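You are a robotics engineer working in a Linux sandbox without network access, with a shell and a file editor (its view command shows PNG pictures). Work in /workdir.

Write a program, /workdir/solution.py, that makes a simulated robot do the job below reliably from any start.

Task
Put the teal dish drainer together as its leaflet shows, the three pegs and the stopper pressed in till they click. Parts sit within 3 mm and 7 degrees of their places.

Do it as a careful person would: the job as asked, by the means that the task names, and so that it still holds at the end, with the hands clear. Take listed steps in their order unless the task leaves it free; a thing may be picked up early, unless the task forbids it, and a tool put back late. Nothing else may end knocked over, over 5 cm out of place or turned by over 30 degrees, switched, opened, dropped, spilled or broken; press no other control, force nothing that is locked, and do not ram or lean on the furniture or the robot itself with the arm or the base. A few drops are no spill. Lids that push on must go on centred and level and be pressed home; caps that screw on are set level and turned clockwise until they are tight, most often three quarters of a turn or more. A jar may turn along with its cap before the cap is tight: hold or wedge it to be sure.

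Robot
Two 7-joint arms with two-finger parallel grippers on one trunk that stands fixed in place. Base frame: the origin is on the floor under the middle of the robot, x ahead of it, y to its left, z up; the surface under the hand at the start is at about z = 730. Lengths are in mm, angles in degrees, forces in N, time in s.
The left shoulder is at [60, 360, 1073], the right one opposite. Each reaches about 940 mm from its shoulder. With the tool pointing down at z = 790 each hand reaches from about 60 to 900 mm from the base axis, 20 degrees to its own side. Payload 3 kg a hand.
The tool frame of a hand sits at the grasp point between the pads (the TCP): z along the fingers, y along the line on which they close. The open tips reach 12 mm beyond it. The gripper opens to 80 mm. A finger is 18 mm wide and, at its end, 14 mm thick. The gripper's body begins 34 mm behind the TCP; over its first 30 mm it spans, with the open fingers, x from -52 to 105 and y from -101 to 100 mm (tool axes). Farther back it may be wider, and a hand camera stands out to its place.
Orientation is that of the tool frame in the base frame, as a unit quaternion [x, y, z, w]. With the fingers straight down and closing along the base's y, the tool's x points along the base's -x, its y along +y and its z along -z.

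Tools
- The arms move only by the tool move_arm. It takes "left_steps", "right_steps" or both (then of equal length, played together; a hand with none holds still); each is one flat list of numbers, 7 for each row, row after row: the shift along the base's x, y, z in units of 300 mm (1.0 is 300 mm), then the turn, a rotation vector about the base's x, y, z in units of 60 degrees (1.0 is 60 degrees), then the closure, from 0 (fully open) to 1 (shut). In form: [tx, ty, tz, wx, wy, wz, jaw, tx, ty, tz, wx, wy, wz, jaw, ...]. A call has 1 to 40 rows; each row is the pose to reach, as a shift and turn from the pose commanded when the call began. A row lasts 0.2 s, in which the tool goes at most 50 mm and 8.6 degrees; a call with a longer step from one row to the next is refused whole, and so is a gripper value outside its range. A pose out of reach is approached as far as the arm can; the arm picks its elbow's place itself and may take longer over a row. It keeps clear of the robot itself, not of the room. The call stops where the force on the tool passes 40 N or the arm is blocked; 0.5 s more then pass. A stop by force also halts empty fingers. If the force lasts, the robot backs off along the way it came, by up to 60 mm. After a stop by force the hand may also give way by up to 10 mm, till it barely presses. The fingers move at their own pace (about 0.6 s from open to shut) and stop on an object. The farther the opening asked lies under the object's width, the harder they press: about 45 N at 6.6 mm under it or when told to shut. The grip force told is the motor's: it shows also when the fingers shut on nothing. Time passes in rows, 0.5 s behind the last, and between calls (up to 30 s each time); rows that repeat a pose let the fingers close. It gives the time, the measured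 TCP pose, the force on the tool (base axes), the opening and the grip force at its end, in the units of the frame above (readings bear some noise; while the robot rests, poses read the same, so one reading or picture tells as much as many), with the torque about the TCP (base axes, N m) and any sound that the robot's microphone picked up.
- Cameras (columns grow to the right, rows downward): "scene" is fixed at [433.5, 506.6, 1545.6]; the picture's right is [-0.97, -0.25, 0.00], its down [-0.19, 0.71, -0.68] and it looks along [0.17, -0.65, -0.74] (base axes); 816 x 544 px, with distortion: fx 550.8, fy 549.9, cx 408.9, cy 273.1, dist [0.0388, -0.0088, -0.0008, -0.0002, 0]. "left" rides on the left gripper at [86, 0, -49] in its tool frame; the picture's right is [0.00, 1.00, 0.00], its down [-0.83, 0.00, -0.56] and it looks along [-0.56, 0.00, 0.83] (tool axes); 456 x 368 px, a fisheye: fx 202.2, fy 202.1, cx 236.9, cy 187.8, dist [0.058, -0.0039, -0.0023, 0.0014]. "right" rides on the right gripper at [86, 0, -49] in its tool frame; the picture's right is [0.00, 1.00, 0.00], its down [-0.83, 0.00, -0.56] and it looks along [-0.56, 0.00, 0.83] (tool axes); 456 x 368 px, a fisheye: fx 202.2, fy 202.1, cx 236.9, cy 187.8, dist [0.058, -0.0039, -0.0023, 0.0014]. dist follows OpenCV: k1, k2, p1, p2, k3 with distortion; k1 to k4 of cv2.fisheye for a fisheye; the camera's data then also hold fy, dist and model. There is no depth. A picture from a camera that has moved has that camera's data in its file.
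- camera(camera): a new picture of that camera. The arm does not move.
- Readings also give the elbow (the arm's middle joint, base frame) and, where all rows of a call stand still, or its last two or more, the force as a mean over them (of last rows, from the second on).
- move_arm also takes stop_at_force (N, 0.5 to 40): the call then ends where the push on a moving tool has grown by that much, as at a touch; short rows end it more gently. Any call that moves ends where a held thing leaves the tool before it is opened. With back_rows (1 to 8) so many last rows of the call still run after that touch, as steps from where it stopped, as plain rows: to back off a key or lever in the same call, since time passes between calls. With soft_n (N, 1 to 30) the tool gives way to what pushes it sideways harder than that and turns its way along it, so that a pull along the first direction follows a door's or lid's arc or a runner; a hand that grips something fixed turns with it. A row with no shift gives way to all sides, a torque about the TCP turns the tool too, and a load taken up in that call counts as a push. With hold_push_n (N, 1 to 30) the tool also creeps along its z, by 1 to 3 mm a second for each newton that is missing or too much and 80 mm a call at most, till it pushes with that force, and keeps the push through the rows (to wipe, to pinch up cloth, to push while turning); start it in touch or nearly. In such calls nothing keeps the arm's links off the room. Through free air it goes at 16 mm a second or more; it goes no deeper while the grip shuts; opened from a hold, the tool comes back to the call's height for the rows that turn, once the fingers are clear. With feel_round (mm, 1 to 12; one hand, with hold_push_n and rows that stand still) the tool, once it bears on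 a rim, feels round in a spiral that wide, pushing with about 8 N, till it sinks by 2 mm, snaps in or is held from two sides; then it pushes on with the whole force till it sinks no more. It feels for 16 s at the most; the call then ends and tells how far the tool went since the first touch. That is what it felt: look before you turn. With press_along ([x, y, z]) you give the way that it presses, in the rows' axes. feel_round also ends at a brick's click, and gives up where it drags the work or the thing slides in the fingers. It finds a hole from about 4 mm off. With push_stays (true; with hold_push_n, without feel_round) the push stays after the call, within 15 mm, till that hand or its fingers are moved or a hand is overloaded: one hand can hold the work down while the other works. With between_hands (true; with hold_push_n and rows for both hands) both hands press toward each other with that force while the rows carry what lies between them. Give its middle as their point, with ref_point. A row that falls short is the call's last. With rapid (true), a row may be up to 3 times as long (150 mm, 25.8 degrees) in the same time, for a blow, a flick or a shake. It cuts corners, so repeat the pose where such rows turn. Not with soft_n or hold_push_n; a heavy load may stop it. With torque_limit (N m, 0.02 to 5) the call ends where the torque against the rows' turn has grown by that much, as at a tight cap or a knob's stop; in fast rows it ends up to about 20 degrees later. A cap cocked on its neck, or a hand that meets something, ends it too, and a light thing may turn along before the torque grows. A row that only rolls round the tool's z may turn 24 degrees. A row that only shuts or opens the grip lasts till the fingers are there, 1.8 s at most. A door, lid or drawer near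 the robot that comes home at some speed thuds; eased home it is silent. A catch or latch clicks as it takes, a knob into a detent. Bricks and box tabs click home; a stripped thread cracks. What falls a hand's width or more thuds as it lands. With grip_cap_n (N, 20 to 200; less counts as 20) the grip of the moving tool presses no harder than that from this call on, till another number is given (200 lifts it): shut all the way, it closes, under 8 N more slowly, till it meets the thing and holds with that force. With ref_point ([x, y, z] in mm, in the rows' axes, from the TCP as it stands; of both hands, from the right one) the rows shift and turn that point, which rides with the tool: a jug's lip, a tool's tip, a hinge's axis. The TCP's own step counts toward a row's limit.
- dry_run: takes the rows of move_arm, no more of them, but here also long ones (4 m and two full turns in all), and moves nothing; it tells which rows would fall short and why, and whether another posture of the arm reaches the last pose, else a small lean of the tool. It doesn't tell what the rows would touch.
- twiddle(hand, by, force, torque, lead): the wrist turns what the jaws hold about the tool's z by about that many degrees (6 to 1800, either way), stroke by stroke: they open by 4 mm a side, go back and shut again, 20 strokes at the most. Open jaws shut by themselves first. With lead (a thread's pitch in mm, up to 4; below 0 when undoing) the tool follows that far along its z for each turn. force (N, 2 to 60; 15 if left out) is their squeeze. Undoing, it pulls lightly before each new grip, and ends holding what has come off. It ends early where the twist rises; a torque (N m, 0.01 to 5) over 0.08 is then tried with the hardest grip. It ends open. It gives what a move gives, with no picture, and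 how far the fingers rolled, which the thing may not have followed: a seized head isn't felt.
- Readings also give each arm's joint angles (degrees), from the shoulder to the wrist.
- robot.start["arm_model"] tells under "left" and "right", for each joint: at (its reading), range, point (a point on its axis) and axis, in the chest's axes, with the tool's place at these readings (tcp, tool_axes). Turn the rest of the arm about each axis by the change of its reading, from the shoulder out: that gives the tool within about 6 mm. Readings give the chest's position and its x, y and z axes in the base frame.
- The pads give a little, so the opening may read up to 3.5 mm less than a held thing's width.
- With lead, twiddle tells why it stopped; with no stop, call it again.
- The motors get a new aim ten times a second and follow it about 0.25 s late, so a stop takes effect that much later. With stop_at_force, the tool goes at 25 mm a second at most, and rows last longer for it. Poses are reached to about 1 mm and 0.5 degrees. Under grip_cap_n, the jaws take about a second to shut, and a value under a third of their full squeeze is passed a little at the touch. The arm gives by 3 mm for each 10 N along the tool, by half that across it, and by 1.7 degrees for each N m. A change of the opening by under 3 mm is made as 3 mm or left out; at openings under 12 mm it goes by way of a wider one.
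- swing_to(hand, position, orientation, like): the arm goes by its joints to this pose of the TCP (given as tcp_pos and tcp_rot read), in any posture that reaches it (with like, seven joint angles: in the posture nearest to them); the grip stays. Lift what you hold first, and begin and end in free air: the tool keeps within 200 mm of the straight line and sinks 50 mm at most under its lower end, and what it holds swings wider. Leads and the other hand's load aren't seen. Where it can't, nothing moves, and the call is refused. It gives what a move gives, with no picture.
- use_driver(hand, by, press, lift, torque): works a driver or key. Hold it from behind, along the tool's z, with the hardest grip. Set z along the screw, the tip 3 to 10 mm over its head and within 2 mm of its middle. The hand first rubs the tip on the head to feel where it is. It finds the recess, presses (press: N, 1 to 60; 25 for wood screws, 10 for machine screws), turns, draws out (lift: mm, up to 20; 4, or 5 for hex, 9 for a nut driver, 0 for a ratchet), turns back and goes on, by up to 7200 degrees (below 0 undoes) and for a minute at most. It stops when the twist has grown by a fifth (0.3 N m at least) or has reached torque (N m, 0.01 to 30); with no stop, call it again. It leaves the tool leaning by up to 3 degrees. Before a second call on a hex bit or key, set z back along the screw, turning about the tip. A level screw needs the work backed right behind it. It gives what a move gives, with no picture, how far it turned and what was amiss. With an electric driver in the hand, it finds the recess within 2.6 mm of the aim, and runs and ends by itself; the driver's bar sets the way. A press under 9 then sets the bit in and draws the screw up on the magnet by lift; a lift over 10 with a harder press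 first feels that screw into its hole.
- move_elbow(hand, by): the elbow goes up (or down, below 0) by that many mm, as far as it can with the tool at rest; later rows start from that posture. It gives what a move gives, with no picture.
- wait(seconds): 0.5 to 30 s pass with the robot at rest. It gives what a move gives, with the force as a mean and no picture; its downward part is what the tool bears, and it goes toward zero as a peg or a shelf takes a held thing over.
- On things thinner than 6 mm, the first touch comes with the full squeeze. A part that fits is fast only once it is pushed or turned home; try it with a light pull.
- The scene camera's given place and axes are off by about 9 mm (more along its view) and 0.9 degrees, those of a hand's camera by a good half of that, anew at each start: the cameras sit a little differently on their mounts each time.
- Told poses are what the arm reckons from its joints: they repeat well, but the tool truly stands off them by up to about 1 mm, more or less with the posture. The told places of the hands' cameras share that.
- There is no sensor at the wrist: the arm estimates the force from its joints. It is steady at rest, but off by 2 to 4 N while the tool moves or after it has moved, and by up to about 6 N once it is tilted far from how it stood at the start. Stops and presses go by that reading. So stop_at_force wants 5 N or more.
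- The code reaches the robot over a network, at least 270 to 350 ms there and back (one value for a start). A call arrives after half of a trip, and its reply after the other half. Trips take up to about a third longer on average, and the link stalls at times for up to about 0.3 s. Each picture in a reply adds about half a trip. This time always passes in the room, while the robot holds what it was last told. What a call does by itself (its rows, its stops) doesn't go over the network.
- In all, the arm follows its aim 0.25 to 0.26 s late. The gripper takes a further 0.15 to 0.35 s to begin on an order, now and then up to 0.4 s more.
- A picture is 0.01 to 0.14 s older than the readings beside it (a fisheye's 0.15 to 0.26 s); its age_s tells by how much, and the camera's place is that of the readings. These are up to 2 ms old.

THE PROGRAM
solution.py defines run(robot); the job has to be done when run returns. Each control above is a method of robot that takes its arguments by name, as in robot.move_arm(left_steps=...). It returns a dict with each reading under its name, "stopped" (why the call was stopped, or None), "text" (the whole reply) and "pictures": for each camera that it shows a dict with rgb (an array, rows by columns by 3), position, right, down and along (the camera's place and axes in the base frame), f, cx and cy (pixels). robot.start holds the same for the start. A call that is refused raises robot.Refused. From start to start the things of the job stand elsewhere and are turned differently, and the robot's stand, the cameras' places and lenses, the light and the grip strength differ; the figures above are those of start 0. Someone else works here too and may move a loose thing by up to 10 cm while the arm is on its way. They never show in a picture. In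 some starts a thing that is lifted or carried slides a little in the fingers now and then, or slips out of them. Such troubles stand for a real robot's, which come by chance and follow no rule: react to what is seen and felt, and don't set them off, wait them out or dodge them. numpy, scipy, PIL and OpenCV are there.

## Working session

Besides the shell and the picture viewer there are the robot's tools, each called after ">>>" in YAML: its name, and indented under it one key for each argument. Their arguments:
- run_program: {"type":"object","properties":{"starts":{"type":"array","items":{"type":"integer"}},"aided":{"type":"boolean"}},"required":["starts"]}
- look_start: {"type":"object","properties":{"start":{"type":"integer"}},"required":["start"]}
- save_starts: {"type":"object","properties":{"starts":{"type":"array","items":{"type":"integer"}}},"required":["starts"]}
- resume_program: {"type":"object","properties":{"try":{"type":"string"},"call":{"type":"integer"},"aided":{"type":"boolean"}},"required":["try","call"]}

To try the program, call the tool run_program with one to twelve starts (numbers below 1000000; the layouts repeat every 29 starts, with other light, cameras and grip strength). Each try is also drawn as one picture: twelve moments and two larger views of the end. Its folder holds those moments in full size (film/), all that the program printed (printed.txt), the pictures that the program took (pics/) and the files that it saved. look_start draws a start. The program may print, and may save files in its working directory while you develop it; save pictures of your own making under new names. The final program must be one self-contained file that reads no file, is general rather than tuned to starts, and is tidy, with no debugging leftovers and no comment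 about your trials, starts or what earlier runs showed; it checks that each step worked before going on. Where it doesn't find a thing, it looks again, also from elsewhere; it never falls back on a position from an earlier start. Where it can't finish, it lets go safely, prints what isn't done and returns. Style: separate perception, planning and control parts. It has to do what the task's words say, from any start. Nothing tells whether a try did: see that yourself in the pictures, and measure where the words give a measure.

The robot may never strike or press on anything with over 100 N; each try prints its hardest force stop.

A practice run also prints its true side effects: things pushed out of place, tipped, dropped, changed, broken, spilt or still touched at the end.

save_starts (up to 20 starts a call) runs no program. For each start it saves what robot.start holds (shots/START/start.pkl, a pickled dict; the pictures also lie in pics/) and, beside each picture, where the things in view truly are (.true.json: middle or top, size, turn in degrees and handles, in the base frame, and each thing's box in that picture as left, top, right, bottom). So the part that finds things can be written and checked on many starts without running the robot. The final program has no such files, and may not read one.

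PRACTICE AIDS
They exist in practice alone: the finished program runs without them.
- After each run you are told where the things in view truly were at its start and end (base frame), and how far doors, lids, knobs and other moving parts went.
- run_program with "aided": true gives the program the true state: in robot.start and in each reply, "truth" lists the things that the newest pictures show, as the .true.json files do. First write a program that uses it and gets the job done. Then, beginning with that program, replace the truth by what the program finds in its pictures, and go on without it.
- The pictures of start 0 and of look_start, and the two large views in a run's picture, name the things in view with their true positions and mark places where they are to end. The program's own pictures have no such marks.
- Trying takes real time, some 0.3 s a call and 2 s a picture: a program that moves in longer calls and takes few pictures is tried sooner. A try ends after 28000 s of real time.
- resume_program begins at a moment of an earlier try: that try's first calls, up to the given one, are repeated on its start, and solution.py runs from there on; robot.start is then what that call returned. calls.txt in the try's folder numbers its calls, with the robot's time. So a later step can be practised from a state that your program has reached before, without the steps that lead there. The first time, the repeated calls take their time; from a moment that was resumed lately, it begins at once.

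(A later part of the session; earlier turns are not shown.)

```bash
cd /workdir && cat src/a_head.py src/b_models.py
```

```text
"""Assembles the teal dish drainer in the order of its leaflet.

The file has five parts: geometry, the models of the kit and the hand, perception (pictures to poses),
planning (poses to grasps and routes), and control (moves, and the job itself).
Lengths are in mm and poses are 4 x 4 matrices in the robot's base frame, unless a name says otherwise.
"""
import copy
import heapq
import itertools
from dataclasses import dataclass
from functools import cache, cached_property

import cv2
import numpy as np
from scipy import fft, ndimage
from scipy.spatial import ConvexHull
from scipy.spatial.transform import Rotation


# ======================================================================================================
# Geometry
# ======================================================================================================

UP = np.array([0.0, 0.0, 1.0])


def unit(vectors):
    vectors = np.asarray(vectors, float)
    return vectors / (np.linalg.norm(vectors, axis=-1, keepdims=True) + 1e-12)


def frame(position=(0, 0, 0), axes=np.eye(3)):
    pose = np.eye(4)
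    pose[:3, :3], pose[:3, 3] = axes, position
    return pose


def shift(x=0.0, y=0.0, z=0.0):
    return frame((x, y, z))


def turn(axis, degrees):
    """A turn about 'x', 'y', 'z' or a given direction."""
    axis = np.eye(3)["xyz".index(axis)] if isinstance(axis, str) else unit(axis)
    return frame(axes=cv2.Rodrigues(axis * np.radians(degrees))[0])


def level(x, y, z, yaw=0.0):
    return shift(x, y, z) @ turn("z", yaw)


def nudge(delta):
    """The pose for a small change: a shift, then a rotation vector in radians."""
    return frame(delta[:3], cv2.Rodrigues(np.array(delta[3:], float))[0])


def inverse(pose):
    return frame(-pose[:3, :3].T @ pose[:3, 3], pose[:3, :3].T)


def carry(pose, points):
    return np.asarray(points, float) @ pose[:3, :3].T + pose[:3, 3]


def yaw_of(pose):
    return np.degrees(np.arctan2(pose[1, 0], pose[0, 0]))


def tilt_of(pose):
    return np.degrees(np.arccos(np.clip(pose[2, 2], -1, 1)))


def level_under(pose, z):
    return level(pose[0, 3], pose[1, 3], z, yaw_of(pose))


def raised(pose, by):
    return shift(z=by) @ pose


def at_height(pose, z):
    return raised(pose, z - pose[2, 3])


def wrap(degrees, period=360):
    return (degrees + period / 2) % period - period / 2


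def rotation_between(start, goal):
    """The rotation vector, in degrees about the base's axes, that turns one pose into the other."""
    return Rotation.from_matrix(goal[:3, :3] @ start[:3, :3].T).as_rotvec(degrees=True)


def gap(a, b):
    return float(np.linalg.norm(a[:3, 3] - b[:3, 3]))


def grid(*axes):
    return np.stack(np.meshgrid(*axes, indexing="ij"), -1).reshape(-1, len(axes))


def box(xs, ys, zs):
    return grid(xs, ys, zs).astype(float)


def ring(radius, z, centre=(0, 0), count=32):
    angles = np.arange(count) * 2 * np.pi / count
    return np.column_stack([centre[0] + radius * np.cos(angles), centre[1] + radius * np.sin(angles),
                            np.full(count, float(z))])


def lathe(profile, centre=(0, 0), count=32):
    """Corners of a solid of revolution, from (radius, z) pairs."""
    return np.vstack([ring(radius, z, centre, count) for radius, z in profile])


def rounded_rectangle(half_x, half_y, radius, z):
    angles = np.radians(np.arange(0, 360, 90)[:, None] + np.linspace(0, 90, 5)).ravel()
    signs = np.repeat([[1, 1], [-1, 1], [-1, -1], [1, -1]], 5, axis=0)
    xy = signs * [half_x - radius, half_y - radius] + radius * np.column_stack([np.cos(angles), np.sin(angles)])
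    return np.column_stack([xy, np.full(len(xy), float(z))])


def plate(half_outline, thickness):
    """Corners of an upright plate, from the (x, z) outline of its right half."""
    return np.array([(side * x, face * thickness / 2, z)
                     for x, z in half_outline for side in (-1, 1) for face in (-1, 1)])


def along_line(corners, spacing):
    """Evenly spread points on a polyline, with the index of the stretch that each lies on."""
    ends = np.concatenate([[0], np.cumsum(np.linalg.norm(np.diff(corners, axis=0), axis=1))])
    count = max(1, round(ends[-1] / spacing))
    at = (np.arange(count) + 0.5) * ends[-1] / count
    points = np.column_stack([np.interp(at, ends, corners[:, k]) for k in range(3)])
    return points, np.searchsorted(ends, at) - 1


def ball_around(points):
    middle = (points.min(0) + points.max(0)) / 2
    return middle, np.linalg.norm(points - middle, axis=1).max()


def pass_within(rays, centre, radius):
    """Which of the stretches from the origin come within a radius of a centre."""
    along, squares = rays @ centre, np.einsum("ni,ni->n", rays, rays)
    nearest = np.clip(along / squares, 0, 1)
    return centre @ centre - nearest * (2 * along - nearest * squares) < radius ** 2


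class Solid:
    """A convex solid."""

    def __init__(self, corners):
        self.hull = ConvexHull(corners)
        self.corners = self.hull.points[self.hull.vertices]
        self.planes = np.unique(self.hull.equations.round(5), axis=0)
        self.middle, self.radius = ball_around(self.corners)

    def at(self, pose):
        moved = copy.copy(self)
        moved.corners, moved.middle = carry(pose, self.corners), carry(pose, self.middle)
        moved.planes = self.planes @ inverse(pose)
        return moved

    def span(self, places):
        """The heights of its underside and its top over each (x, y); the first is the greater beside it."""
        rise = self.planes[:, 2] + 1e-7
        heights = -(places @ self.planes[:, :2].T + self.planes[:, 3]) / rise
        return heights[:, rise < 0].max(1), heights[:, rise > 0].min(1)

    def edges(self):
        """Each edge as its two ends and the normals of the faces that meet there."""
        normals = self.hull.equations[:, :3]
        for face, (corners, neighbours) in enumerate(zip(self.hull.simplices, self.hull.neighbors)):
            for k, other in enumerate(neighbours):
                if other > face and normals[face] @ normals[other] < 0.99999:
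                    start, end = self.hull.points[np.delete(corners, k)]
                    yield start, end, normals[face], normals[other]

    def skin(self, spacing):
        """Points all over the surface."""
        points = [self.corners]
        for a, b, c in self.hull.points[self.hull.simplices]:
            count = int(np.linalg.norm([b - a, c - a, c - b], axis=1).max() / spacing * 2) + 2
            share = grid(*[np.linspace(0, 1, count)] * 2)
            points.append(a + share[share.sum(1) < 1.001] @ np.array([b - a, c - a]))
        points = np.vstack(points)
        points = points[np.argsort(-np.abs(points - self.middle).sum(1))]
        return points[np.unique(np.round(points / spacing), axis=0, return_index=True)[1]]

    def stops(self, eye, rays, grow):
        """Which of the rays from the eye end in or behind the solid, grown by a margin."""
        outside = self.planes[:, :3] @ eye + self.planes[:, 3] - grow
        close = pass_within(rays, self.middle - eye, self.radius + 2 * abs(grow)) & (outside.max() > 0)
        if close.any():
            rate = rays[close] @ self.planes[:, :3].T + 1e-9
            share = -outside / rate
            close[close] = np.where(rate < 0, share, 0).max(1) < np.where(rate > 0, share, 1).min(1).clip(max=1)
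        return close


class Shape:
    """A rigid thing as convex solids, with samples of the edges that a camera can pick out.

    A sample is a row of point, tangent, the normals of the two faces that meet there, and a flag
    for creases; an edge that is no crease shows only where it forms the outline.
    """

    def __init__(self, spacing=4.0):
        self.spacing = spacing
        self.solids = []
        self.samples = np.zeros((0, 13))
        self.silhouette_only = False    # whether an outline fails to show against the shape itself

    def solid(self, corners, edges=True):
        self.solids.append(Solid(corners))
        return self.contour(corners) if edges else self

    def contour(self, corners):
        """The edges of a convex solid, without its bulk."""
        owed = 0.0
        for start, end, first, second in Solid(corners).edges():
            crease = first @ second < 0.8
            length = np.linalg.norm(end - start)
            if crease and length < self.spacing:
                owed += length
                if owed < self.spacing:
                    continue
                owed -= self.spacing
            self._add(along_line(np.array([start, end]), self.spacing)[0], unit(end - start), first, second, crease)
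        return self

    def mark(self, corners, wall=0, spacing=None, closed=True):
        """A level edge, counterclockwise. It shows from above (wall 0), or only where the wall that
        belongs to it is seen: one that faces outward (1) or inward (-1)."""
        corners = np.vstack([corners, corners[:1]]) if closed else np.array(corners, float)
        points, stretch = along_line(corners, spacing or self.spacing)
        tangents = unit(np.diff(corners, axis=0))[stretch]
        facing = unit(wall * np.cross(tangents, UP) - 0.08 * UP) if wall else UP
        self._add(points, tangents, facing, facing, True)
        return self

    def rounded(self):
        """Lets none of its edges so far count as a crease."""
        self.samples[:, 12] = 0
        return self

    def join(self, other, pose):
        directions = (other.samples[:, 3:12].reshape(-1, 3) @ pose[:3, :3].T).reshape(-1, 9)
        moved = np.column_stack([carry(pose, other.samples[:, :3]), directions, other.samples[:, 12]])
        self.samples = np.vstack([self.samples, moved])
        self.solids += [solid.at(pose) for solid in other.solids]
        return self

    def at(self, pose):
        return Shape().join(self, pose)

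    def _add(self, points, tangents, first, second, crease):
        columns = [np.broadcast_to(column, points.shape) for column in (points, tangents, first, second)]
        self.samples = np.vstack([self.samples, np.column_stack(columns + [np.full(len(points), crease)])])

    @cached_property
    def corners(self):
        return np.vstack([solid.corners for solid in self.solids])

    @cached_property
    def ball(self):
        return ball_around(self.corners)

    @cached_property
    def skin(self):
        return np.vstack([solid.skin(5.0) for solid in self.solids])

    def section(self, places, z):
        """Which of the (x, y) lie inside it at this height."""
        spans = [solid.span(places) for solid in self.solids]
        return np.any([(low <= z) & (z <= high) for low, high in spans], axis=0)

    def touches(self, points, margin):
        for solid in self.solids:
            near = points[np.linalg.norm(points - solid.middle, axis=1) < solid.radius + 2 * abs(margin)]
            if ((near @ solid.planes[:, :3].T + solid.planes[:, 3]).max(1) < margin).any():
                return True
        return False

    def stops(self, eye, rays, grow):
        """Which of the rays from the eye end in or behind the shape, grown by a margin."""
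        if not self.solids:
            return np.zeros(len(rays), bool)
        close = pass_within(rays, self.ball[0] - eye, self.ball[1] + 2 * abs(grow))
        if close.any():
            rays = rays[close]
            close[close] = np.any([solid.stops(eye, rays, grow) for solid in self.solids], axis=0)
        return close

    def shown(self, eye):
        """The edge samples that can be seen from the eye."""
        sight = unit(eye - self.samples[:, :3])
        first, second = (sight * self.samples[:, 6:9]).sum(1), (sight * self.samples[:, 9:12]).sum(1)
        outline = (first > 0) != (second > 0)
        samples = self.samples[outline | ((self.samples[:, 12] > 0) & (np.minimum(first, second) > 0.06))]
        lifted = samples[:, :3] + 0.4 * unit(samples[:, 6:9] + samples[:, 9:12])
        return samples[~self.stops(eye, (lifted - eye) * (3 if self.silhouette_only else 1), -0.1)]


# ======================================================================================================
# Models of the kit and the hand. A part's frame lies in the middle of its underside, z up.
# ======================================================================================================

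FLOOR = 7.5
RAIL_HEIGHT = 18.0
RAIL_HOLES = (-76, -56, -28, 0, 28, 56, 76)
RAIL_PLACES = ((-52, 72), (-52, -8))
SOCKETS = ((-112, -66), (-40, -66), (32, -66))
SOCKET_TOP = 20.7
DRAIN, DRAIN_TOP = (112, -74), 12.9
POT_PLACE, CUP_PLACE, FENCE_TOP = (100, -18), (100, 58), 14.4
FINGERTIP = 12.0
PINS = tuple((x + end, y) for x, y in RAIL_PLACES for end in (RAIL_HOLES[0], RAIL_HOLES[-1]))


def base_outline():
    return Shape(8).mark(rounded_rectangle(147.7, 102.8, 13.3, 20.1), wall=-1)


def base_shape():
    shape = base_outline().solid(box((-148, 148), (-103, 103), (0, FLOOR - 0.5)), edges=False)
    for side in (-1, 1):
        shape.solid(box((side * 145, side * 147.5), (-96, 96), (0, 19.7)), edges=False)
        shape.solid(box((-141, 141), (side * 100, side * 102.5), (0, 19.7)), edges=False)
    for centre, bore, radius, top in [(at, 5.5, 10.7, SOCKET_TOP) for at in SOCKETS] + [(DRAIN, 8.6, 13.1, DRAIN_TOP)]:
        shape.solid(lathe([(radius - 0.6, FLOOR), (radius - 0.6, top - 0.5)], centre, 12), edges=False)
        shape.mark(ring(bore, top, centre), wall=-1 if centre == DRAIN else 0, spacing=2.2)
        shape.mark(ring(radius, top, centre), wall=1, spacing=3).mark(ring(radius, FLOOR, centre), wall=1, spacing=3)
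    for z in (FLOOR, FENCE_TOP):
        shape.mark(ring(24.1, z, POT_PLACE), wall=-1, spacing=5).mark(ring(26.5, z, POT_PLACE), wall=1, spacing=5)
    staves = [(POT_PLACE, degrees, (24.5, 25.8), (-5.5, 5.5)) for degrees in range(0, 360, 24)]
    for degrees in (0, 180):
        staves += [(CUP_PLACE, degrees, (13.5, 32.3), (side * 30.6, side * 32.3)) for side in (-1, 1)]
        staves.append((CUP_PLACE, degrees, (30.6, 32.3), (-32.3, 32.3)))
    for centre, degrees, xs, ys in staves:
        shape.solid(carry(level(*centre, 0, degrees), box(xs, ys, (FLOOR, FENCE_TOP - 0.5))), edges=False)
    for half, wall in ((30.1, -1), (32.8, 1)):
        for side in (-1, 1):
            fence = side * np.array([(13, -half), (half, -half), (half, half), (13, half)]) + CUP_PLACE
            shape.mark(np.column_stack([fence, np.full(4, FLOOR)]), wall=wall, spacing=5, closed=False)
    for pin in PINS:
        shape.solid(lathe([(2.2, FLOOR), (2.2, 17)], pin, 8), edges=False)
        shape.mark(ring(2.7, FLOOR, pin), wall=1, spacing=1.7)
    return shape


def rail_shape():
    shape = Shape(6).solid(box((-86, 86), (-10, 10), (0, RAIL_HEIGHT)))
    for x in RAIL_HOLES:
        shape.mark(ring(3.4, RAIL_HEIGHT, (x, 0)), spacing=1.8)
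    return shape


def divider_shape():
    arc = [(52 * np.cos(a), 35 + 48 * np.sin(a)) for a in np.linspace(0, np.pi / 2, 13)]
    shape = Shape(4).solid(plate([(52, 15)] + arc, 6))
    for x in (-40, 40):
        shape.solid(lathe([(2, 0), (3, 1.5), (3, 15)], (x, 0), 12))
    return shape


def peg_shape():
    dome = [(7 * np.cos(a), 85.3 + 9.7 * np.sin(a)) for a in np.radians([0, 25, 50, 75])]
    body, spigot = lathe([(6.2, 13), (7, 14)] + dome, count=24), lathe([(3.8, 0), (5, 1.5), (5, 13)], count=24)
    return Shape(3).solid(body).solid(spigot).rounded()


def stopper_shape():
    head, plug = lathe([(11, 7), (12, 8.2), (12, 16.8), (11, 18)]), lathe([(6.7, 0), (8, 1.3), (8, 7)])
    return Shape(2).solid(head).solid(plug).rounded()


def stopper_rims():
    """The stopper with each of its chamfers as one crease."""
    return Shape(2).solid(lathe([(11.6, 7.4), (11.6, 17.6)])).solid(lathe([(7.5, 0.5), (7.5, 9)]))


def pot_shape():
    return Shape(3).solid(lathe([(23, 0.6), (23, 60)], count=48)).mark(ring(20, 60), spacing=3)


def rib_shape():
    """The two pairs of ribs in the cup that guide the partition."""
    shape = Shape(4)
    for x, y in grid((-1, 1), (-1, 1)):
        shape.solid(box((x * 21.5, x * 26), (y * 2, y * 4.4), (3, 79)))
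    return shape


def cup_shape(ribs=()):
    lip = [(27.5 + 1.4 * np.cos(a), 83.6 + 1.4 * np.sin(a)) for a in np.radians([0, 30, 60, 90])]
    rings = [rounded_rectangle(half, half, half - 24.2, z) for half, z in [(27.6, 0), (28.9, 1.3)] + lip]
    shape = Shape(4).contour(np.vstack(rings)).rounded().solid(box((-27, 27), (-27, 27), (1, 2.5)), edges=False)
    for quarter in range(4):
        shape.solid(carry(turn("z", 90 * quarter), box((26.7, 28.3), (-26, 26), (1, 84))), edges=False)
    shape.solids += ribs
    return shape.mark(rounded_rectangle(26.2, 26.2, 3.5, 84.8), spacing=2)


def partition_shape():
    return Shape(3).solid(plate([(22, 0), (25, 5), (25, 88), (15, 100)], 3))


def block_shape(half_x, half_y, height):
    return Shape(6).solid(box((-half_x, half_x), (-half_y, half_y), (0, height)))


def slotted_block_shape():
    shape = block_shape(33, 22, 6)
    for side in (-1, 1):
        shape.solid(box((-33, 33), (side * 2, side * 13.5), (6, 26)))
    return shape


def leaflet_shape():
    """The leaflet on its stand; its foot runs along x, and it leans back toward y."""
    return Shape(12).solid([(x, y, z) for x in (-210, 210) for y, z in ((0, 2.5), (140, 265), (188, 2.5))])


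def leaflet_foot_shape():
    strip = Shape().solid(box((-210, 210), (0, 50), (0, 2.2)), edges=False)
    return strip.mark([(-210, 0, 2), (210, 0, 2)], closed=False)


def hand_solids(opening):
    """Corners, in the tool frame, of the two fingers' solids and of the rest of the hand."""
    fingers = []
    for side in (-1, 1):
        def across(near, far):
            return side * (opening / 2 + near), side * (opening / 2 + far)
        fingers.append(box((-9, 9), across(0, 14), (-7, 11.5)))
        fingers.append(np.vstack([box((-9, 9), across(7, 14), (-7,)),
                                  box((-10.5, 10.5), across(11, 25.5), (-21, -36))]))
    rest = [np.vstack([box((-19, 19), (-97, 97), (-34,)), box((-23, 23), (-101, 101), (-42,)),
                       box((-31, 31), (-101, 101), (-112,))]),
            box((-53, -20), (-17, 17), (-83, -44)),
            np.array([(x, y, -z) for x, z in ((100, 48), (115, 69), (94, 84), (74, 61)) for y in (-17, 17)]),
            np.vstack([box((85,), (-6, 6), (-66, -79)), box((25,), (-6, 6), (-88, -101))]),
            lathe([(47, -104), (47, -260)], count=12),
            box((-40, 40), (-96, 96), (-162, -112))]
    return fingers, rest


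@cache
def hand_shape(opening, own_view=False):
    """The hand; its own camera sees no more of it than the fingers and the palm."""
    fingers, rest = hand_solids(opening)
    shape = Shape()
    for corners in fingers + (rest[:1] if own_view else rest):
        shape.solid(corners, edges=False)
    return shape


@dataclass(frozen=True)
class Handling:
    """How a part is gripped across its y axis and set in."""
    width: float
    heights: tuple              # of the grasp point over its underside, the best first
    openings: tuple             # to take it with, the best first
    release: float              # by how much the fingers open to let it go
    entry: float                # how far it sinks from the first touch to its seat
    offsets: tuple = (0,)       # of the grasp point along its x axis
    clicks: bool = False


@dataclass(frozen=True, eq=False)
class Kind:
    """A kind of thing."""
    name: str
    shape: Shape
    period: float               # the turn after which it looks the same; 0 if it is round
    cues: tuple = ()            # the picture layers and heights by which it is found on the table
    sure: float = 0.5           # the support from which it counts as found
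    tint: str = None            # the picture layer in which it stands out
    handling: Handling = None
    pinches: tuple = ()         # where to take it if it has fallen over: x, z, the closing axis and the width
    riders: tuple = ()          # the parts that come standing in it, with their places
    count: int = 1

    @property
    def height(self):
        return self.shape.corners[:, 2].max()

    @property
    def middle(self):
        return shift(z=self.height / 2)


STOPPER = Kind("stopper", stopper_shape(), 0, (("edges", 17), ("grey", 14)), 0.58, "grey",
               Handling(24, (21,), (44, 32), 4, 6.5, clicks=True),
               pinches=((0, 11, "x", 24), (0, 9, "z", 18)))
RAIL = Kind("rail", rail_shape(), 180, (("edges", RAIL_HEIGHT),), 0.6, count=2,
            handling=Handling(20, (15, 17.5), (38, 30, 25), 4, 11, offsets=(0, -20, 20, -40, 40, -60, 60)),
            pinches=((42, 9, "z", 18), (66, 9, "z", 18), (0, 9, "z", 18)))
DIVIDER = Kind("divider", divider_shape(), 180, tint="grey",
               handling=Handling(6, (72.5,), (24, 16), 7, 15),
               pinches=((40, 4, "x", 6), (0, 49, "z", 68), (40, 27, "y", 6), (0, 27, "y", 6)))
PEG = Kind("peg", peg_shape(), 0, tint="grey",
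           handling=Handling(14, (72, 80, 88), (34, 24), 8, 14, clicks=True),
           pinches=((0, 42, "x", 14), (0, 24, "x", 14), (0, 60, "x", 14), (0, 77, "x", 14)))
POT = Kind("brush pot", pot_shape(), 0, (("edges", 60),), 0.5, "grey",
           Handling(46, (44, 52, 60), (68, 56), 6, 7),
           pinches=((0, 14, "x", 46), (0, 45, "x", 46), (0, 30, "z", 60)))
CUP = Kind("cutlery cup", cup_shape(rib_shape().solids), 90, (("edges", 84.5),), 0.5, "grey",
           Handling(58, (68, 76, 84), (80, 68), 6, 7),
           pinches=((0, 30, "x", 58), (0, 14, "x", 58), (0, 65, "x", 58)))
PARTITION = Kind("partition", partition_shape(), 180, tint="orange",
                 handling=Handling(3, (80, 90), (24, 14), 10, 76),
                 pinches=((0, 40, "x", 50), (0, 18, "x", 50), (0, 72, "x", 50), (0, 18, "y", 3)))
DIVIDER_BLOCK = Kind("divider block", block_shape(58, 95, 22), 180, (("edges", 22), ("grey", 55)), 0.55,
                     riders=tuple((DIVIDER, shift(0, y, 7)) for y in range(-80, 81, 40)))
PEG_BLOCK = Kind("peg block", block_shape(62, 18, 20), 180, (("edges", 20), ("grey", 30), ("grey", 55)), 0.55,
                 riders=tuple((PEG, shift(x, 0, 6)) for x in (-45, 0, 45)))
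SLOTTED_BLOCK = Kind("slotted block", slotted_block_shape(), 180, (("edges", 26), ("orange", 40), ("orange", 80)), 0.48,
                     riders=((PARTITION, shift(0, 0, 6)),))
BASE = Kind("base", base_shape(), 360, (("teal", 5),), 0.55)
LEAFLET = Kind("leaflet", leaflet_shape(), 360, (("edges", 2), ("grey", 2)), 0.45, "grey")
LOOSE_KINDS = (CUP, POT, DIVIDER_BLOCK, SLOTTED_BLOCK, RAIL, PEG_BLOCK, STOPPER)
BASE_OUTLINE, PLAIN_CUP, RIBS, STOPPER_RIMS = base_outline(), cup_shape(), rib_shape(), stopper_rims()

# The leaflet's steps in their order: the part, what it goes into, and its seats there.
STEPS = (
    (STOPPER, BASE, [shift(*DRAIN, 6.5)]),
    (RAIL, BASE, [shift(*at, FLOOR) for at in RAIL_PLACES]),
    (DIVIDER, BASE, [level(*np.mean(RAIL_PLACES, 0) + (x, 0), FLOOR + 3, 90) for x in RAIL_HOLES[1:-1]]),
    (PEG, BASE, [shift(*at, SOCKET_TOP - 14) for at in SOCKETS]),
    (POT, BASE, [shift(*POT_PLACE, FLOOR)]),
    (CUP, BASE, [shift(*CUP_PLACE, FLOOR)]),
    (PARTITION, CUP, [shift(0, 0, 3)]),
)
```

```bash
cd /workdir && cat src/f_rig.py && cat src/c_vision.py
```

```text
# ======================================================================================================
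# Control: the arms, grippers and cameras
# ======================================================================================================

REST_JOINTS = (-5, -26, -5, 148, 0, 58, -8)
ROWS_PER_CALL = 22


class Trouble(Exception):
    """Something is not as it was expected to be."""


class Rig:
    """The robot, commanded in poses. Each move starts from the pose that the arm tells, so that what it
    fell short by before is made good."""

    def __init__(self, robot):
        self.robot, self.readings = robot, robot.start
        self.openings = {side: self.width(side) for side in SIDES}
        self.clicked = False
        self.forget_mounts()

    def forget_mounts(self):
        self.mounts = {side: Estimate(np.eye(4), 6, 0.6) for side in SIDES}

    def pose(self, side):
        axes = Rotation.from_quat(self.readings[f"{side}_tcp_rot"]).as_matrix()
        return frame(self.readings[f"{side}_tcp_pos"], axes)

    def width(self, side):
        return self.readings[f"{side}_grip_width"]

    def spheres(self, side):
        return arm_spheres(side, self.pose(side))

    def listen(self, reply):
        """Keeps track of whether a catch has snapped shut, and has not popped open again."""
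        heard = str(reply.get("heard"))
        self.clicked = (self.clicked or "snap" in heard) and "pop" not in heard

    def look(self, side):
        reply = self.robot.camera(camera=side)
        self.listen(reply)
        picture = reply["pictures"][side]
        hands = [(hand_shape(round(self.width(hand)), hand == side), self.pose(hand)) for hand in SIDES]
        return View(picture, self.mounts[side], hands)

    def rows(self, side, poses):
        here, jaw = self.pose(side), np.clip(1 - self.openings[side] / 80, 0, 1)
        rows, turned = [], np.zeros(3)
        for pose in poses:
            short = rotation_between(here, pose)
            turned = min(short, short - 360 * unit(short), key=lambda way: np.linalg.norm(way - turned))
            rows += [*(pose - here)[:3, 3] / 300, *turned / 60, jaw]
        return {f"{side}_steps": [float(value) for value in rows]}

    def play(self, side, poses, **options):
        """Runs through the poses, one a row, as far as the arm keeps up. Tells why it was stopped, if it was."""
        for start in range(0, len(poses), ROWS_PER_CALL):
            catch_up = glide(side, self.pose(side), poses[start])[:-1]
            if len(catch_up) > 3:
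                break
            rows = self.rows(side, catch_up + poses[start:start + ROWS_PER_CALL])
            self.readings = self.robot.move_arm(**rows, **options)
            self.listen(self.readings)
            if "left the tool" in str(self.readings["stopped"]):
                raise Trouble(f"a part slipped out of the {side} hand")
            if self.readings["stopped"]:
                return self.readings["stopped"]
        return None

    def path(self, side, corners, stride):
        """The rows along straight moves from corner to corner, with a pause at each."""
        poses = []
        for start, goal in itertools.pairwise([self.pose(side)] + list(corners)):
            if gap(start, goal) > 0.01 or not poses:
                poses += glide(side, start, goal, stride) + [goal]
        return poses

    def move(self, side, corners, stride=42.0):
        """Moves through free air."""
        stopped = self.play(side, self.path(side, corners, stride))
        for _ in range(2):
            if not stopped and 2 < gap(self.pose(side), corners[-1]) < 25:
                stopped = self.play(side, self.path(side, corners[-1:], stride))
        if stopped or gap(self.pose(side), corners[-1]) > 6:
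            raise Trouble(f"the {side} arm did not get through: {stopped or 'it fell short'}")

    def feel(self, side, goal, stride=5.0, force=7.0):
        """Moves slowly toward a pose. Tells whether the tool met something before it."""
        start = self.pose(side)
        above = at_height(goal, start[2, 3])
        if gap(above, start) < 3 and np.linalg.norm(rotation_between(start, above)) < 4:
            start = above
        return bool(self.play(side, glide(side, start, goal, stride) + [goal], stop_at_force=force))

    def press(self, side, force, poses=None, **options):
        """Pushes straight down with a force, where the tool is or along some poses."""
        return self.play(side, poses or [self.pose(side)] * 8, hold_push_n=force, press_along=[0, 0, -1], **options)

    def jaws(self, side, opening):
        """Opens to a width, or shuts with full force at 0. A stop by force halts the fingers, so they try twice."""
        if opening != self.openings[side]:
            self.openings[side] = opening
            if self.play(side, [self.pose(side)] * 5):
                self.play(side, [self.pose(side)] * 5)

    def straighten(self, side):
        """Brings the elbow of a resting arm back on top; it wanders as the arm works."""
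        if np.abs(np.subtract(self.readings[f"{side}_joint angles"], REST_JOINTS)).max() > 30:
            pose = rest_pose(side)
            self.readings = self.robot.swing_to(hand=side, position=pose[:3, 3].tolist(), like=list(REST_JOINTS),
                                                orientation=Rotation.from_matrix(pose[:3, :3]).as_quat().tolist())

    def reaches(self, side, poses):
        """Asks the robot whether the arm could go through the poses."""
        picked = [poses[k] for k in np.unique(np.linspace(0, len(poses) - 1, 40).round().astype(int))]
        try:
            return "every row is in reach" in self.robot.dry_run(**self.rows(side, picked))["text"]
        except self.robot.Refused:
            return False


# ======================================================================================================
# Perception: cameras, and fitting a shape's edges to pictures
# ======================================================================================================

LENS_CIRCLE = np.radians(60)
EDGE_NOISE = 0.7
WEAKEST_EDGE = 0.025


class Estimate:
    """A pose, with how far it may be off along and about its own axes (mm and degrees)."""

    def __init__(self, pose, shifts=(0, 0, 0), turns=(0, 0, 0)):
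        self.pose = pose.copy()
        self.spread = np.concatenate([np.broadcast_to(shifts, 3), np.radians(np.broadcast_to(turns, 3))]) + 1e-7
        self.moved = np.zeros(6)

    def move(self, delta):
        self.pose = self.pose @ nudge(delta)
        self.moved += delta

    def fix(self):
        self.spread[:], self.moved[:] = 1e-7, 0


def hidden(eye, points, bodies, grow):
    """Which of the points lie in or behind one of the (shape, pose) bodies, as seen from the eye."""
    rays, result = points - eye, np.zeros(len(points), bool)
    for shape, pose in bodies:
        result |= shape.stops((eye - pose[:3, 3]) @ pose[:3, :3], rays @ pose[:3, :3], grow)
    return result


class View:
    """A picture from a hand's camera. Its true place is the told one, corrected by the camera's mount
    and by the slack of the arm's own reckoning."""

    def __init__(self, picture, mount, hands):
        self.picture, self.mount, self.hands = picture, mount, hands
        axes = np.column_stack([picture[name] for name in ("right", "down", "along")])
        self.told = frame(picture["position"], Rotation.from_matrix(axes).as_matrix())
        self.slack = Estimate(np.eye(4))
        self.rgb = cv2.GaussianBlur(picture["rgb"].astype(np.float32), (0, 0), 0.7)

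    @property
    def pose(self):
        return self.told @ self.mount.pose @ self.slack.pose

    @property
    def eye(self):
        return self.pose[:3, 3]

    def pixels(self, local):
        """Where points, given in the camera's frame, appear."""
        data = self.picture
        off_axis = np.hypot(local[..., 0], local[..., 1]) + 1e-9
        angle = np.arctan2(off_axis, local[..., 2])
        scale = angle * np.polyval([*data["dist"][::-1], 1], angle ** 2) / off_axis
        return local[..., :2] * scale[..., None] * [data["f"], data["fy"]] + [data["cx"], data["cy"]]

    def project(self, points):
        return self.pixels(carry(inverse(self.pose), points))

    def sees(self, points, blockers=(), hand_margin=1.5):
        """Which points are in the picture and hidden neither by a hand nor by a (shape, pose) blocker."""
        local = carry(inverse(self.pose), points)
        at = self.pixels(local)
        height, width = self.rgb.shape[:2]
        seen = (unit(local)[:, 2] > np.cos(LENS_CIRCLE)) & (at > 3).all(1) & (at < [width - 4, height - 4]).all(1)
        for bodies, grow in ((self.hands, hand_margin), (blockers, 0.7)):
            seen[seen] = ~hidden(self.eye, points[seen], bodies, grow)
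        return seen

    @cached_property
    def teal(self):
        red, green, blue = np.moveaxis(self.rgb, -1, 0)
        return np.clip((np.minimum(green, blue * 1.2) - red) / (green + 15) * 4, 0, 1)

    @cached_property
    def warmth(self):
        """How much redder each pixel is than the wood of the table."""
        warmth = np.log((self.rgb[..., 0] + 6) / (self.rgb[..., 2] + 6))
        return warmth - np.median(np.append(warmth[(warmth > 0.35) & (warmth < 1)], np.float32(0.6)))

    @cached_property
    def grey(self):
        return np.clip((-0.12 - self.warmth) / 0.14, 0, 1) * (1 - self.teal)

    @cached_property
    def orange(self):
        return np.clip((self.warmth - 0.15) / 0.25, 0, 1)

    @cached_property
    def foreign(self):
        return np.maximum(self.grey + self.teal, self.orange)

    @cached_property
    def slopes(self):
        """Products of the colour's slopes along rows and columns, relative to the brightness."""
        smooth = cv2.GaussianBlur(self.rgb, (0, 0), 0.8)
        scale = 8 * (cv2.GaussianBlur(smooth, (0, 0), 3).mean(2, keepdims=True) + 20)
        dx, dy = cv2.Sobel(smooth, -1, 1, 0) / scale, cv2.Sobel(smooth, -1, 0, 1) / scale
        return np.dstack([(dx * dx).sum(2), 2 * (dx * dy).sum(2), (dy * dy).sum(2)])


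def look_up(image, at, method=cv2.INTER_LINEAR):
    """The image's values at an array of pixel places (rows by columns by 2)."""
    return cv2.remap(image, at.astype(np.float32), None, method, borderMode=cv2.BORDER_REPLICATE)


class Sighting:
    """One shape in one view. Its pose is `place`, in the frame `carrier` if a hand holds it."""

    def __init__(self, view, shape, place, blockers=(), carrier=np.eye(4), hand_margin=1.5):
        self.view, self.shape, self.place = view, shape, place
        self.blockers, self.carrier, self.hand_margin = blockers, carrier, hand_margin
        self.select()

    @property
    def to_camera(self):
        return inverse(self.view.pose) @ self.carrier @ self.place.pose

    def select(self):
        pose = self.carrier @ self.place.pose
        samples = self.shape.shown(carry(inverse(pose), self.view.eye))
        samples = samples[self.view.sees(carry(pose, samples[:, :3]), self.blockers, self.hand_margin)]
        self.points, self.tangents = samples[:, :3], samples[:, 3:6]

    def project(self):
        """The samples' pixels and edge normals, and how the pixels move with the camera and the shape."""
        relative = self.to_camera
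        local = carry(relative, self.points)
        at = self.view.pixels(local)
        slope = (self.view.pixels(local[:, None] + 0.01 * np.eye(3)) - at[:, None]).transpose(0, 2, 1) / 0.01
        own_slope = slope @ relative[:3, :3]
        tangent = unit(np.einsum("nik,nk->ni", own_slope, self.tangents))
        by_camera = -np.concatenate([slope, np.cross(local[:, None], slope)], 2)
        by_shape = np.concatenate([own_slope, np.cross(self.points[:, None], own_slope)], 2)
        return at, tangent[:, ::-1] * [1, -1], by_camera, by_shape

    def match(self, reach, layer="rgb"):
        """Finds, within `reach` pixels across each sample, the edge that the picture shows."""
        at, self.normals = self.project()[:2]
        steps = np.arange(-reach - 1, reach + 1.01, 0.5)
        line = at[:, None] + steps[:, None] * self.normals[:, None]
        aside = self.normals[:, None, ::-1] * [0.7, -0.7]
        image = getattr(self.view, layer)
        colour = sum(look_up(image, line + k * aside, cv2.INTER_CUBIC) for k in (-1, 0, 1)) / 3
        if layer == "rgb":
            rise = np.linalg.norm(colour[:, 2:] - colour[:, :-2], axis=2) / (colour.mean((1, 2)) + 20)[:, None]
        else:
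            rise = np.abs(colour[:, 2:] - colour[:, :-2])
        before, here, after, steps = rise[:, :-2], rise[:, 1:-1], rise[:, 2:], steps[2:-2]
        merit = here * (here >= after) * (here > before) * np.exp(-(steps / reach) ** 2)
        best = np.arange(len(at)), merit.argmax(1)
        bend = np.minimum(before[best] - 2 * here[best] + after[best], -1e-9)
        self.offsets = steps[best[1]] + 0.25 * np.clip((before[best] - after[best]) / bend, -1, 1)
        self.found = at + self.offsets[:, None] * self.normals
        strength = here[best] * (merit[best] > 0)
        self.weights = np.clip(strength / WEAKEST_EDGE - 1, 0, 3) / 3


def fit(sightings, reaches=(3, 2, 1.5), layer="rgb"):
    """Moves the shapes, mounts and slacks, each within its spread, till the edges lie on the pictures'."""
    unknowns = list({id(e): e for s in sightings for e in (s.place, s.view.mount, s.view.slack)}.values())
    span = {id(e): slice(6 * k, 6 * k + 6) for k, e in enumerate(unknowns)}
    spread = np.concatenate([e.spread for e in unknowns])
    for reach in reaches:
        for sighting in sightings:
            sighting.select()
        active = [s for s in sightings if len(s.points)]
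        for sighting in active:
            sighting.match(reach, layer)
        for tolerance in (0.5 * reach, 0.3 * reach, 0.3 * reach):
            normal = np.eye(len(spread))
            pull = -np.concatenate([e.moved for e in unknowns]) / spread
            for s in active:
                at, _, by_camera, by_shape = s.project()
                miss = ((s.found - at) * s.normals).sum(1)
                weight = s.weights / (1 + (miss / tolerance) ** 2) / max(EDGE_NOISE, tolerance) ** 2
                columns = np.r_[span[id(s.place)], span[id(s.view.mount)], span[id(s.view.slack)]]
                rows = np.einsum("ni,nik->nk", s.normals, np.concatenate([by_shape, by_camera, by_camera], 2))
                rows = rows * spread[columns]
                normal[np.ix_(columns, columns)] += rows.T @ (rows * weight[:, None])
                pull[columns] += rows.T @ (weight * miss)
            delta = np.linalg.solve(normal, pull) * spread
            for estimate in unknowns:
                estimate.move(delta[span[id(estimate)]])
    return support(sightings)


def support(sightings):
    """The share of the shapes' edges that the pictures bear out."""
    shares = []
    for sighting in sightings:
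        if len(sighting.points):
            sighting.match(2.5)
            shares.append(np.sqrt(sighting.weights) * np.exp(-(sighting.offsets / 1.0) ** 2))
    shares = np.concatenate(shares + [np.zeros(8)])
    return float(shares.mean())


def search(sightings, deltas):
    """Moves the sightings' common shape by the one of the small changes that brings most edges to bear."""
    turns = Rotation.from_rotvec(deltas[:, 3:]).as_matrix()
    every = slice(None, None, max(1, sum(len(s.points) for s in sightings) // 400))
    merit = np.zeros(len(deltas))
    for sighting in (s for s in sightings if len(s.points)):
        normals = sighting.project()[1][every]
        across = np.column_stack([normals[:, 0] ** 2, normals.prod(1), normals[:, 1] ** 2])
        for batch in np.array_split(np.arange(len(deltas)), len(deltas) // 400 + 1):
            points = sighting.points[every] @ turns[batch].transpose(0, 2, 1) + deltas[batch, None, :3]
            slopes = look_up(sighting.view.slopes, sighting.view.pixels(carry(sighting.to_camera, points)))
            strength = np.sqrt(np.maximum(2 * (slopes * across).sum(2) - slopes[..., 0] - slopes[..., 2], 0))
            merit[batch] += (strength / (strength + 0.06)).sum(1)
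    sightings[0].place.move(deltas[merit.argmax()])


def changes(**ranges):
    """All combinations of small changes; each of x, y, z, rx, ry, rz is given as (limit, steps to either side)."""
    axes = []
    for name in ("x", "y", "z", "rx", "ry", "rz"):
        limit, steps = ranges.get(name, (0, 0))
        values = np.unique(np.linspace(-limit, limit, 2 * steps + 1))
        axes.append(np.radians(values) if name[0] == "r" else values)
    return grid(*axes)
```

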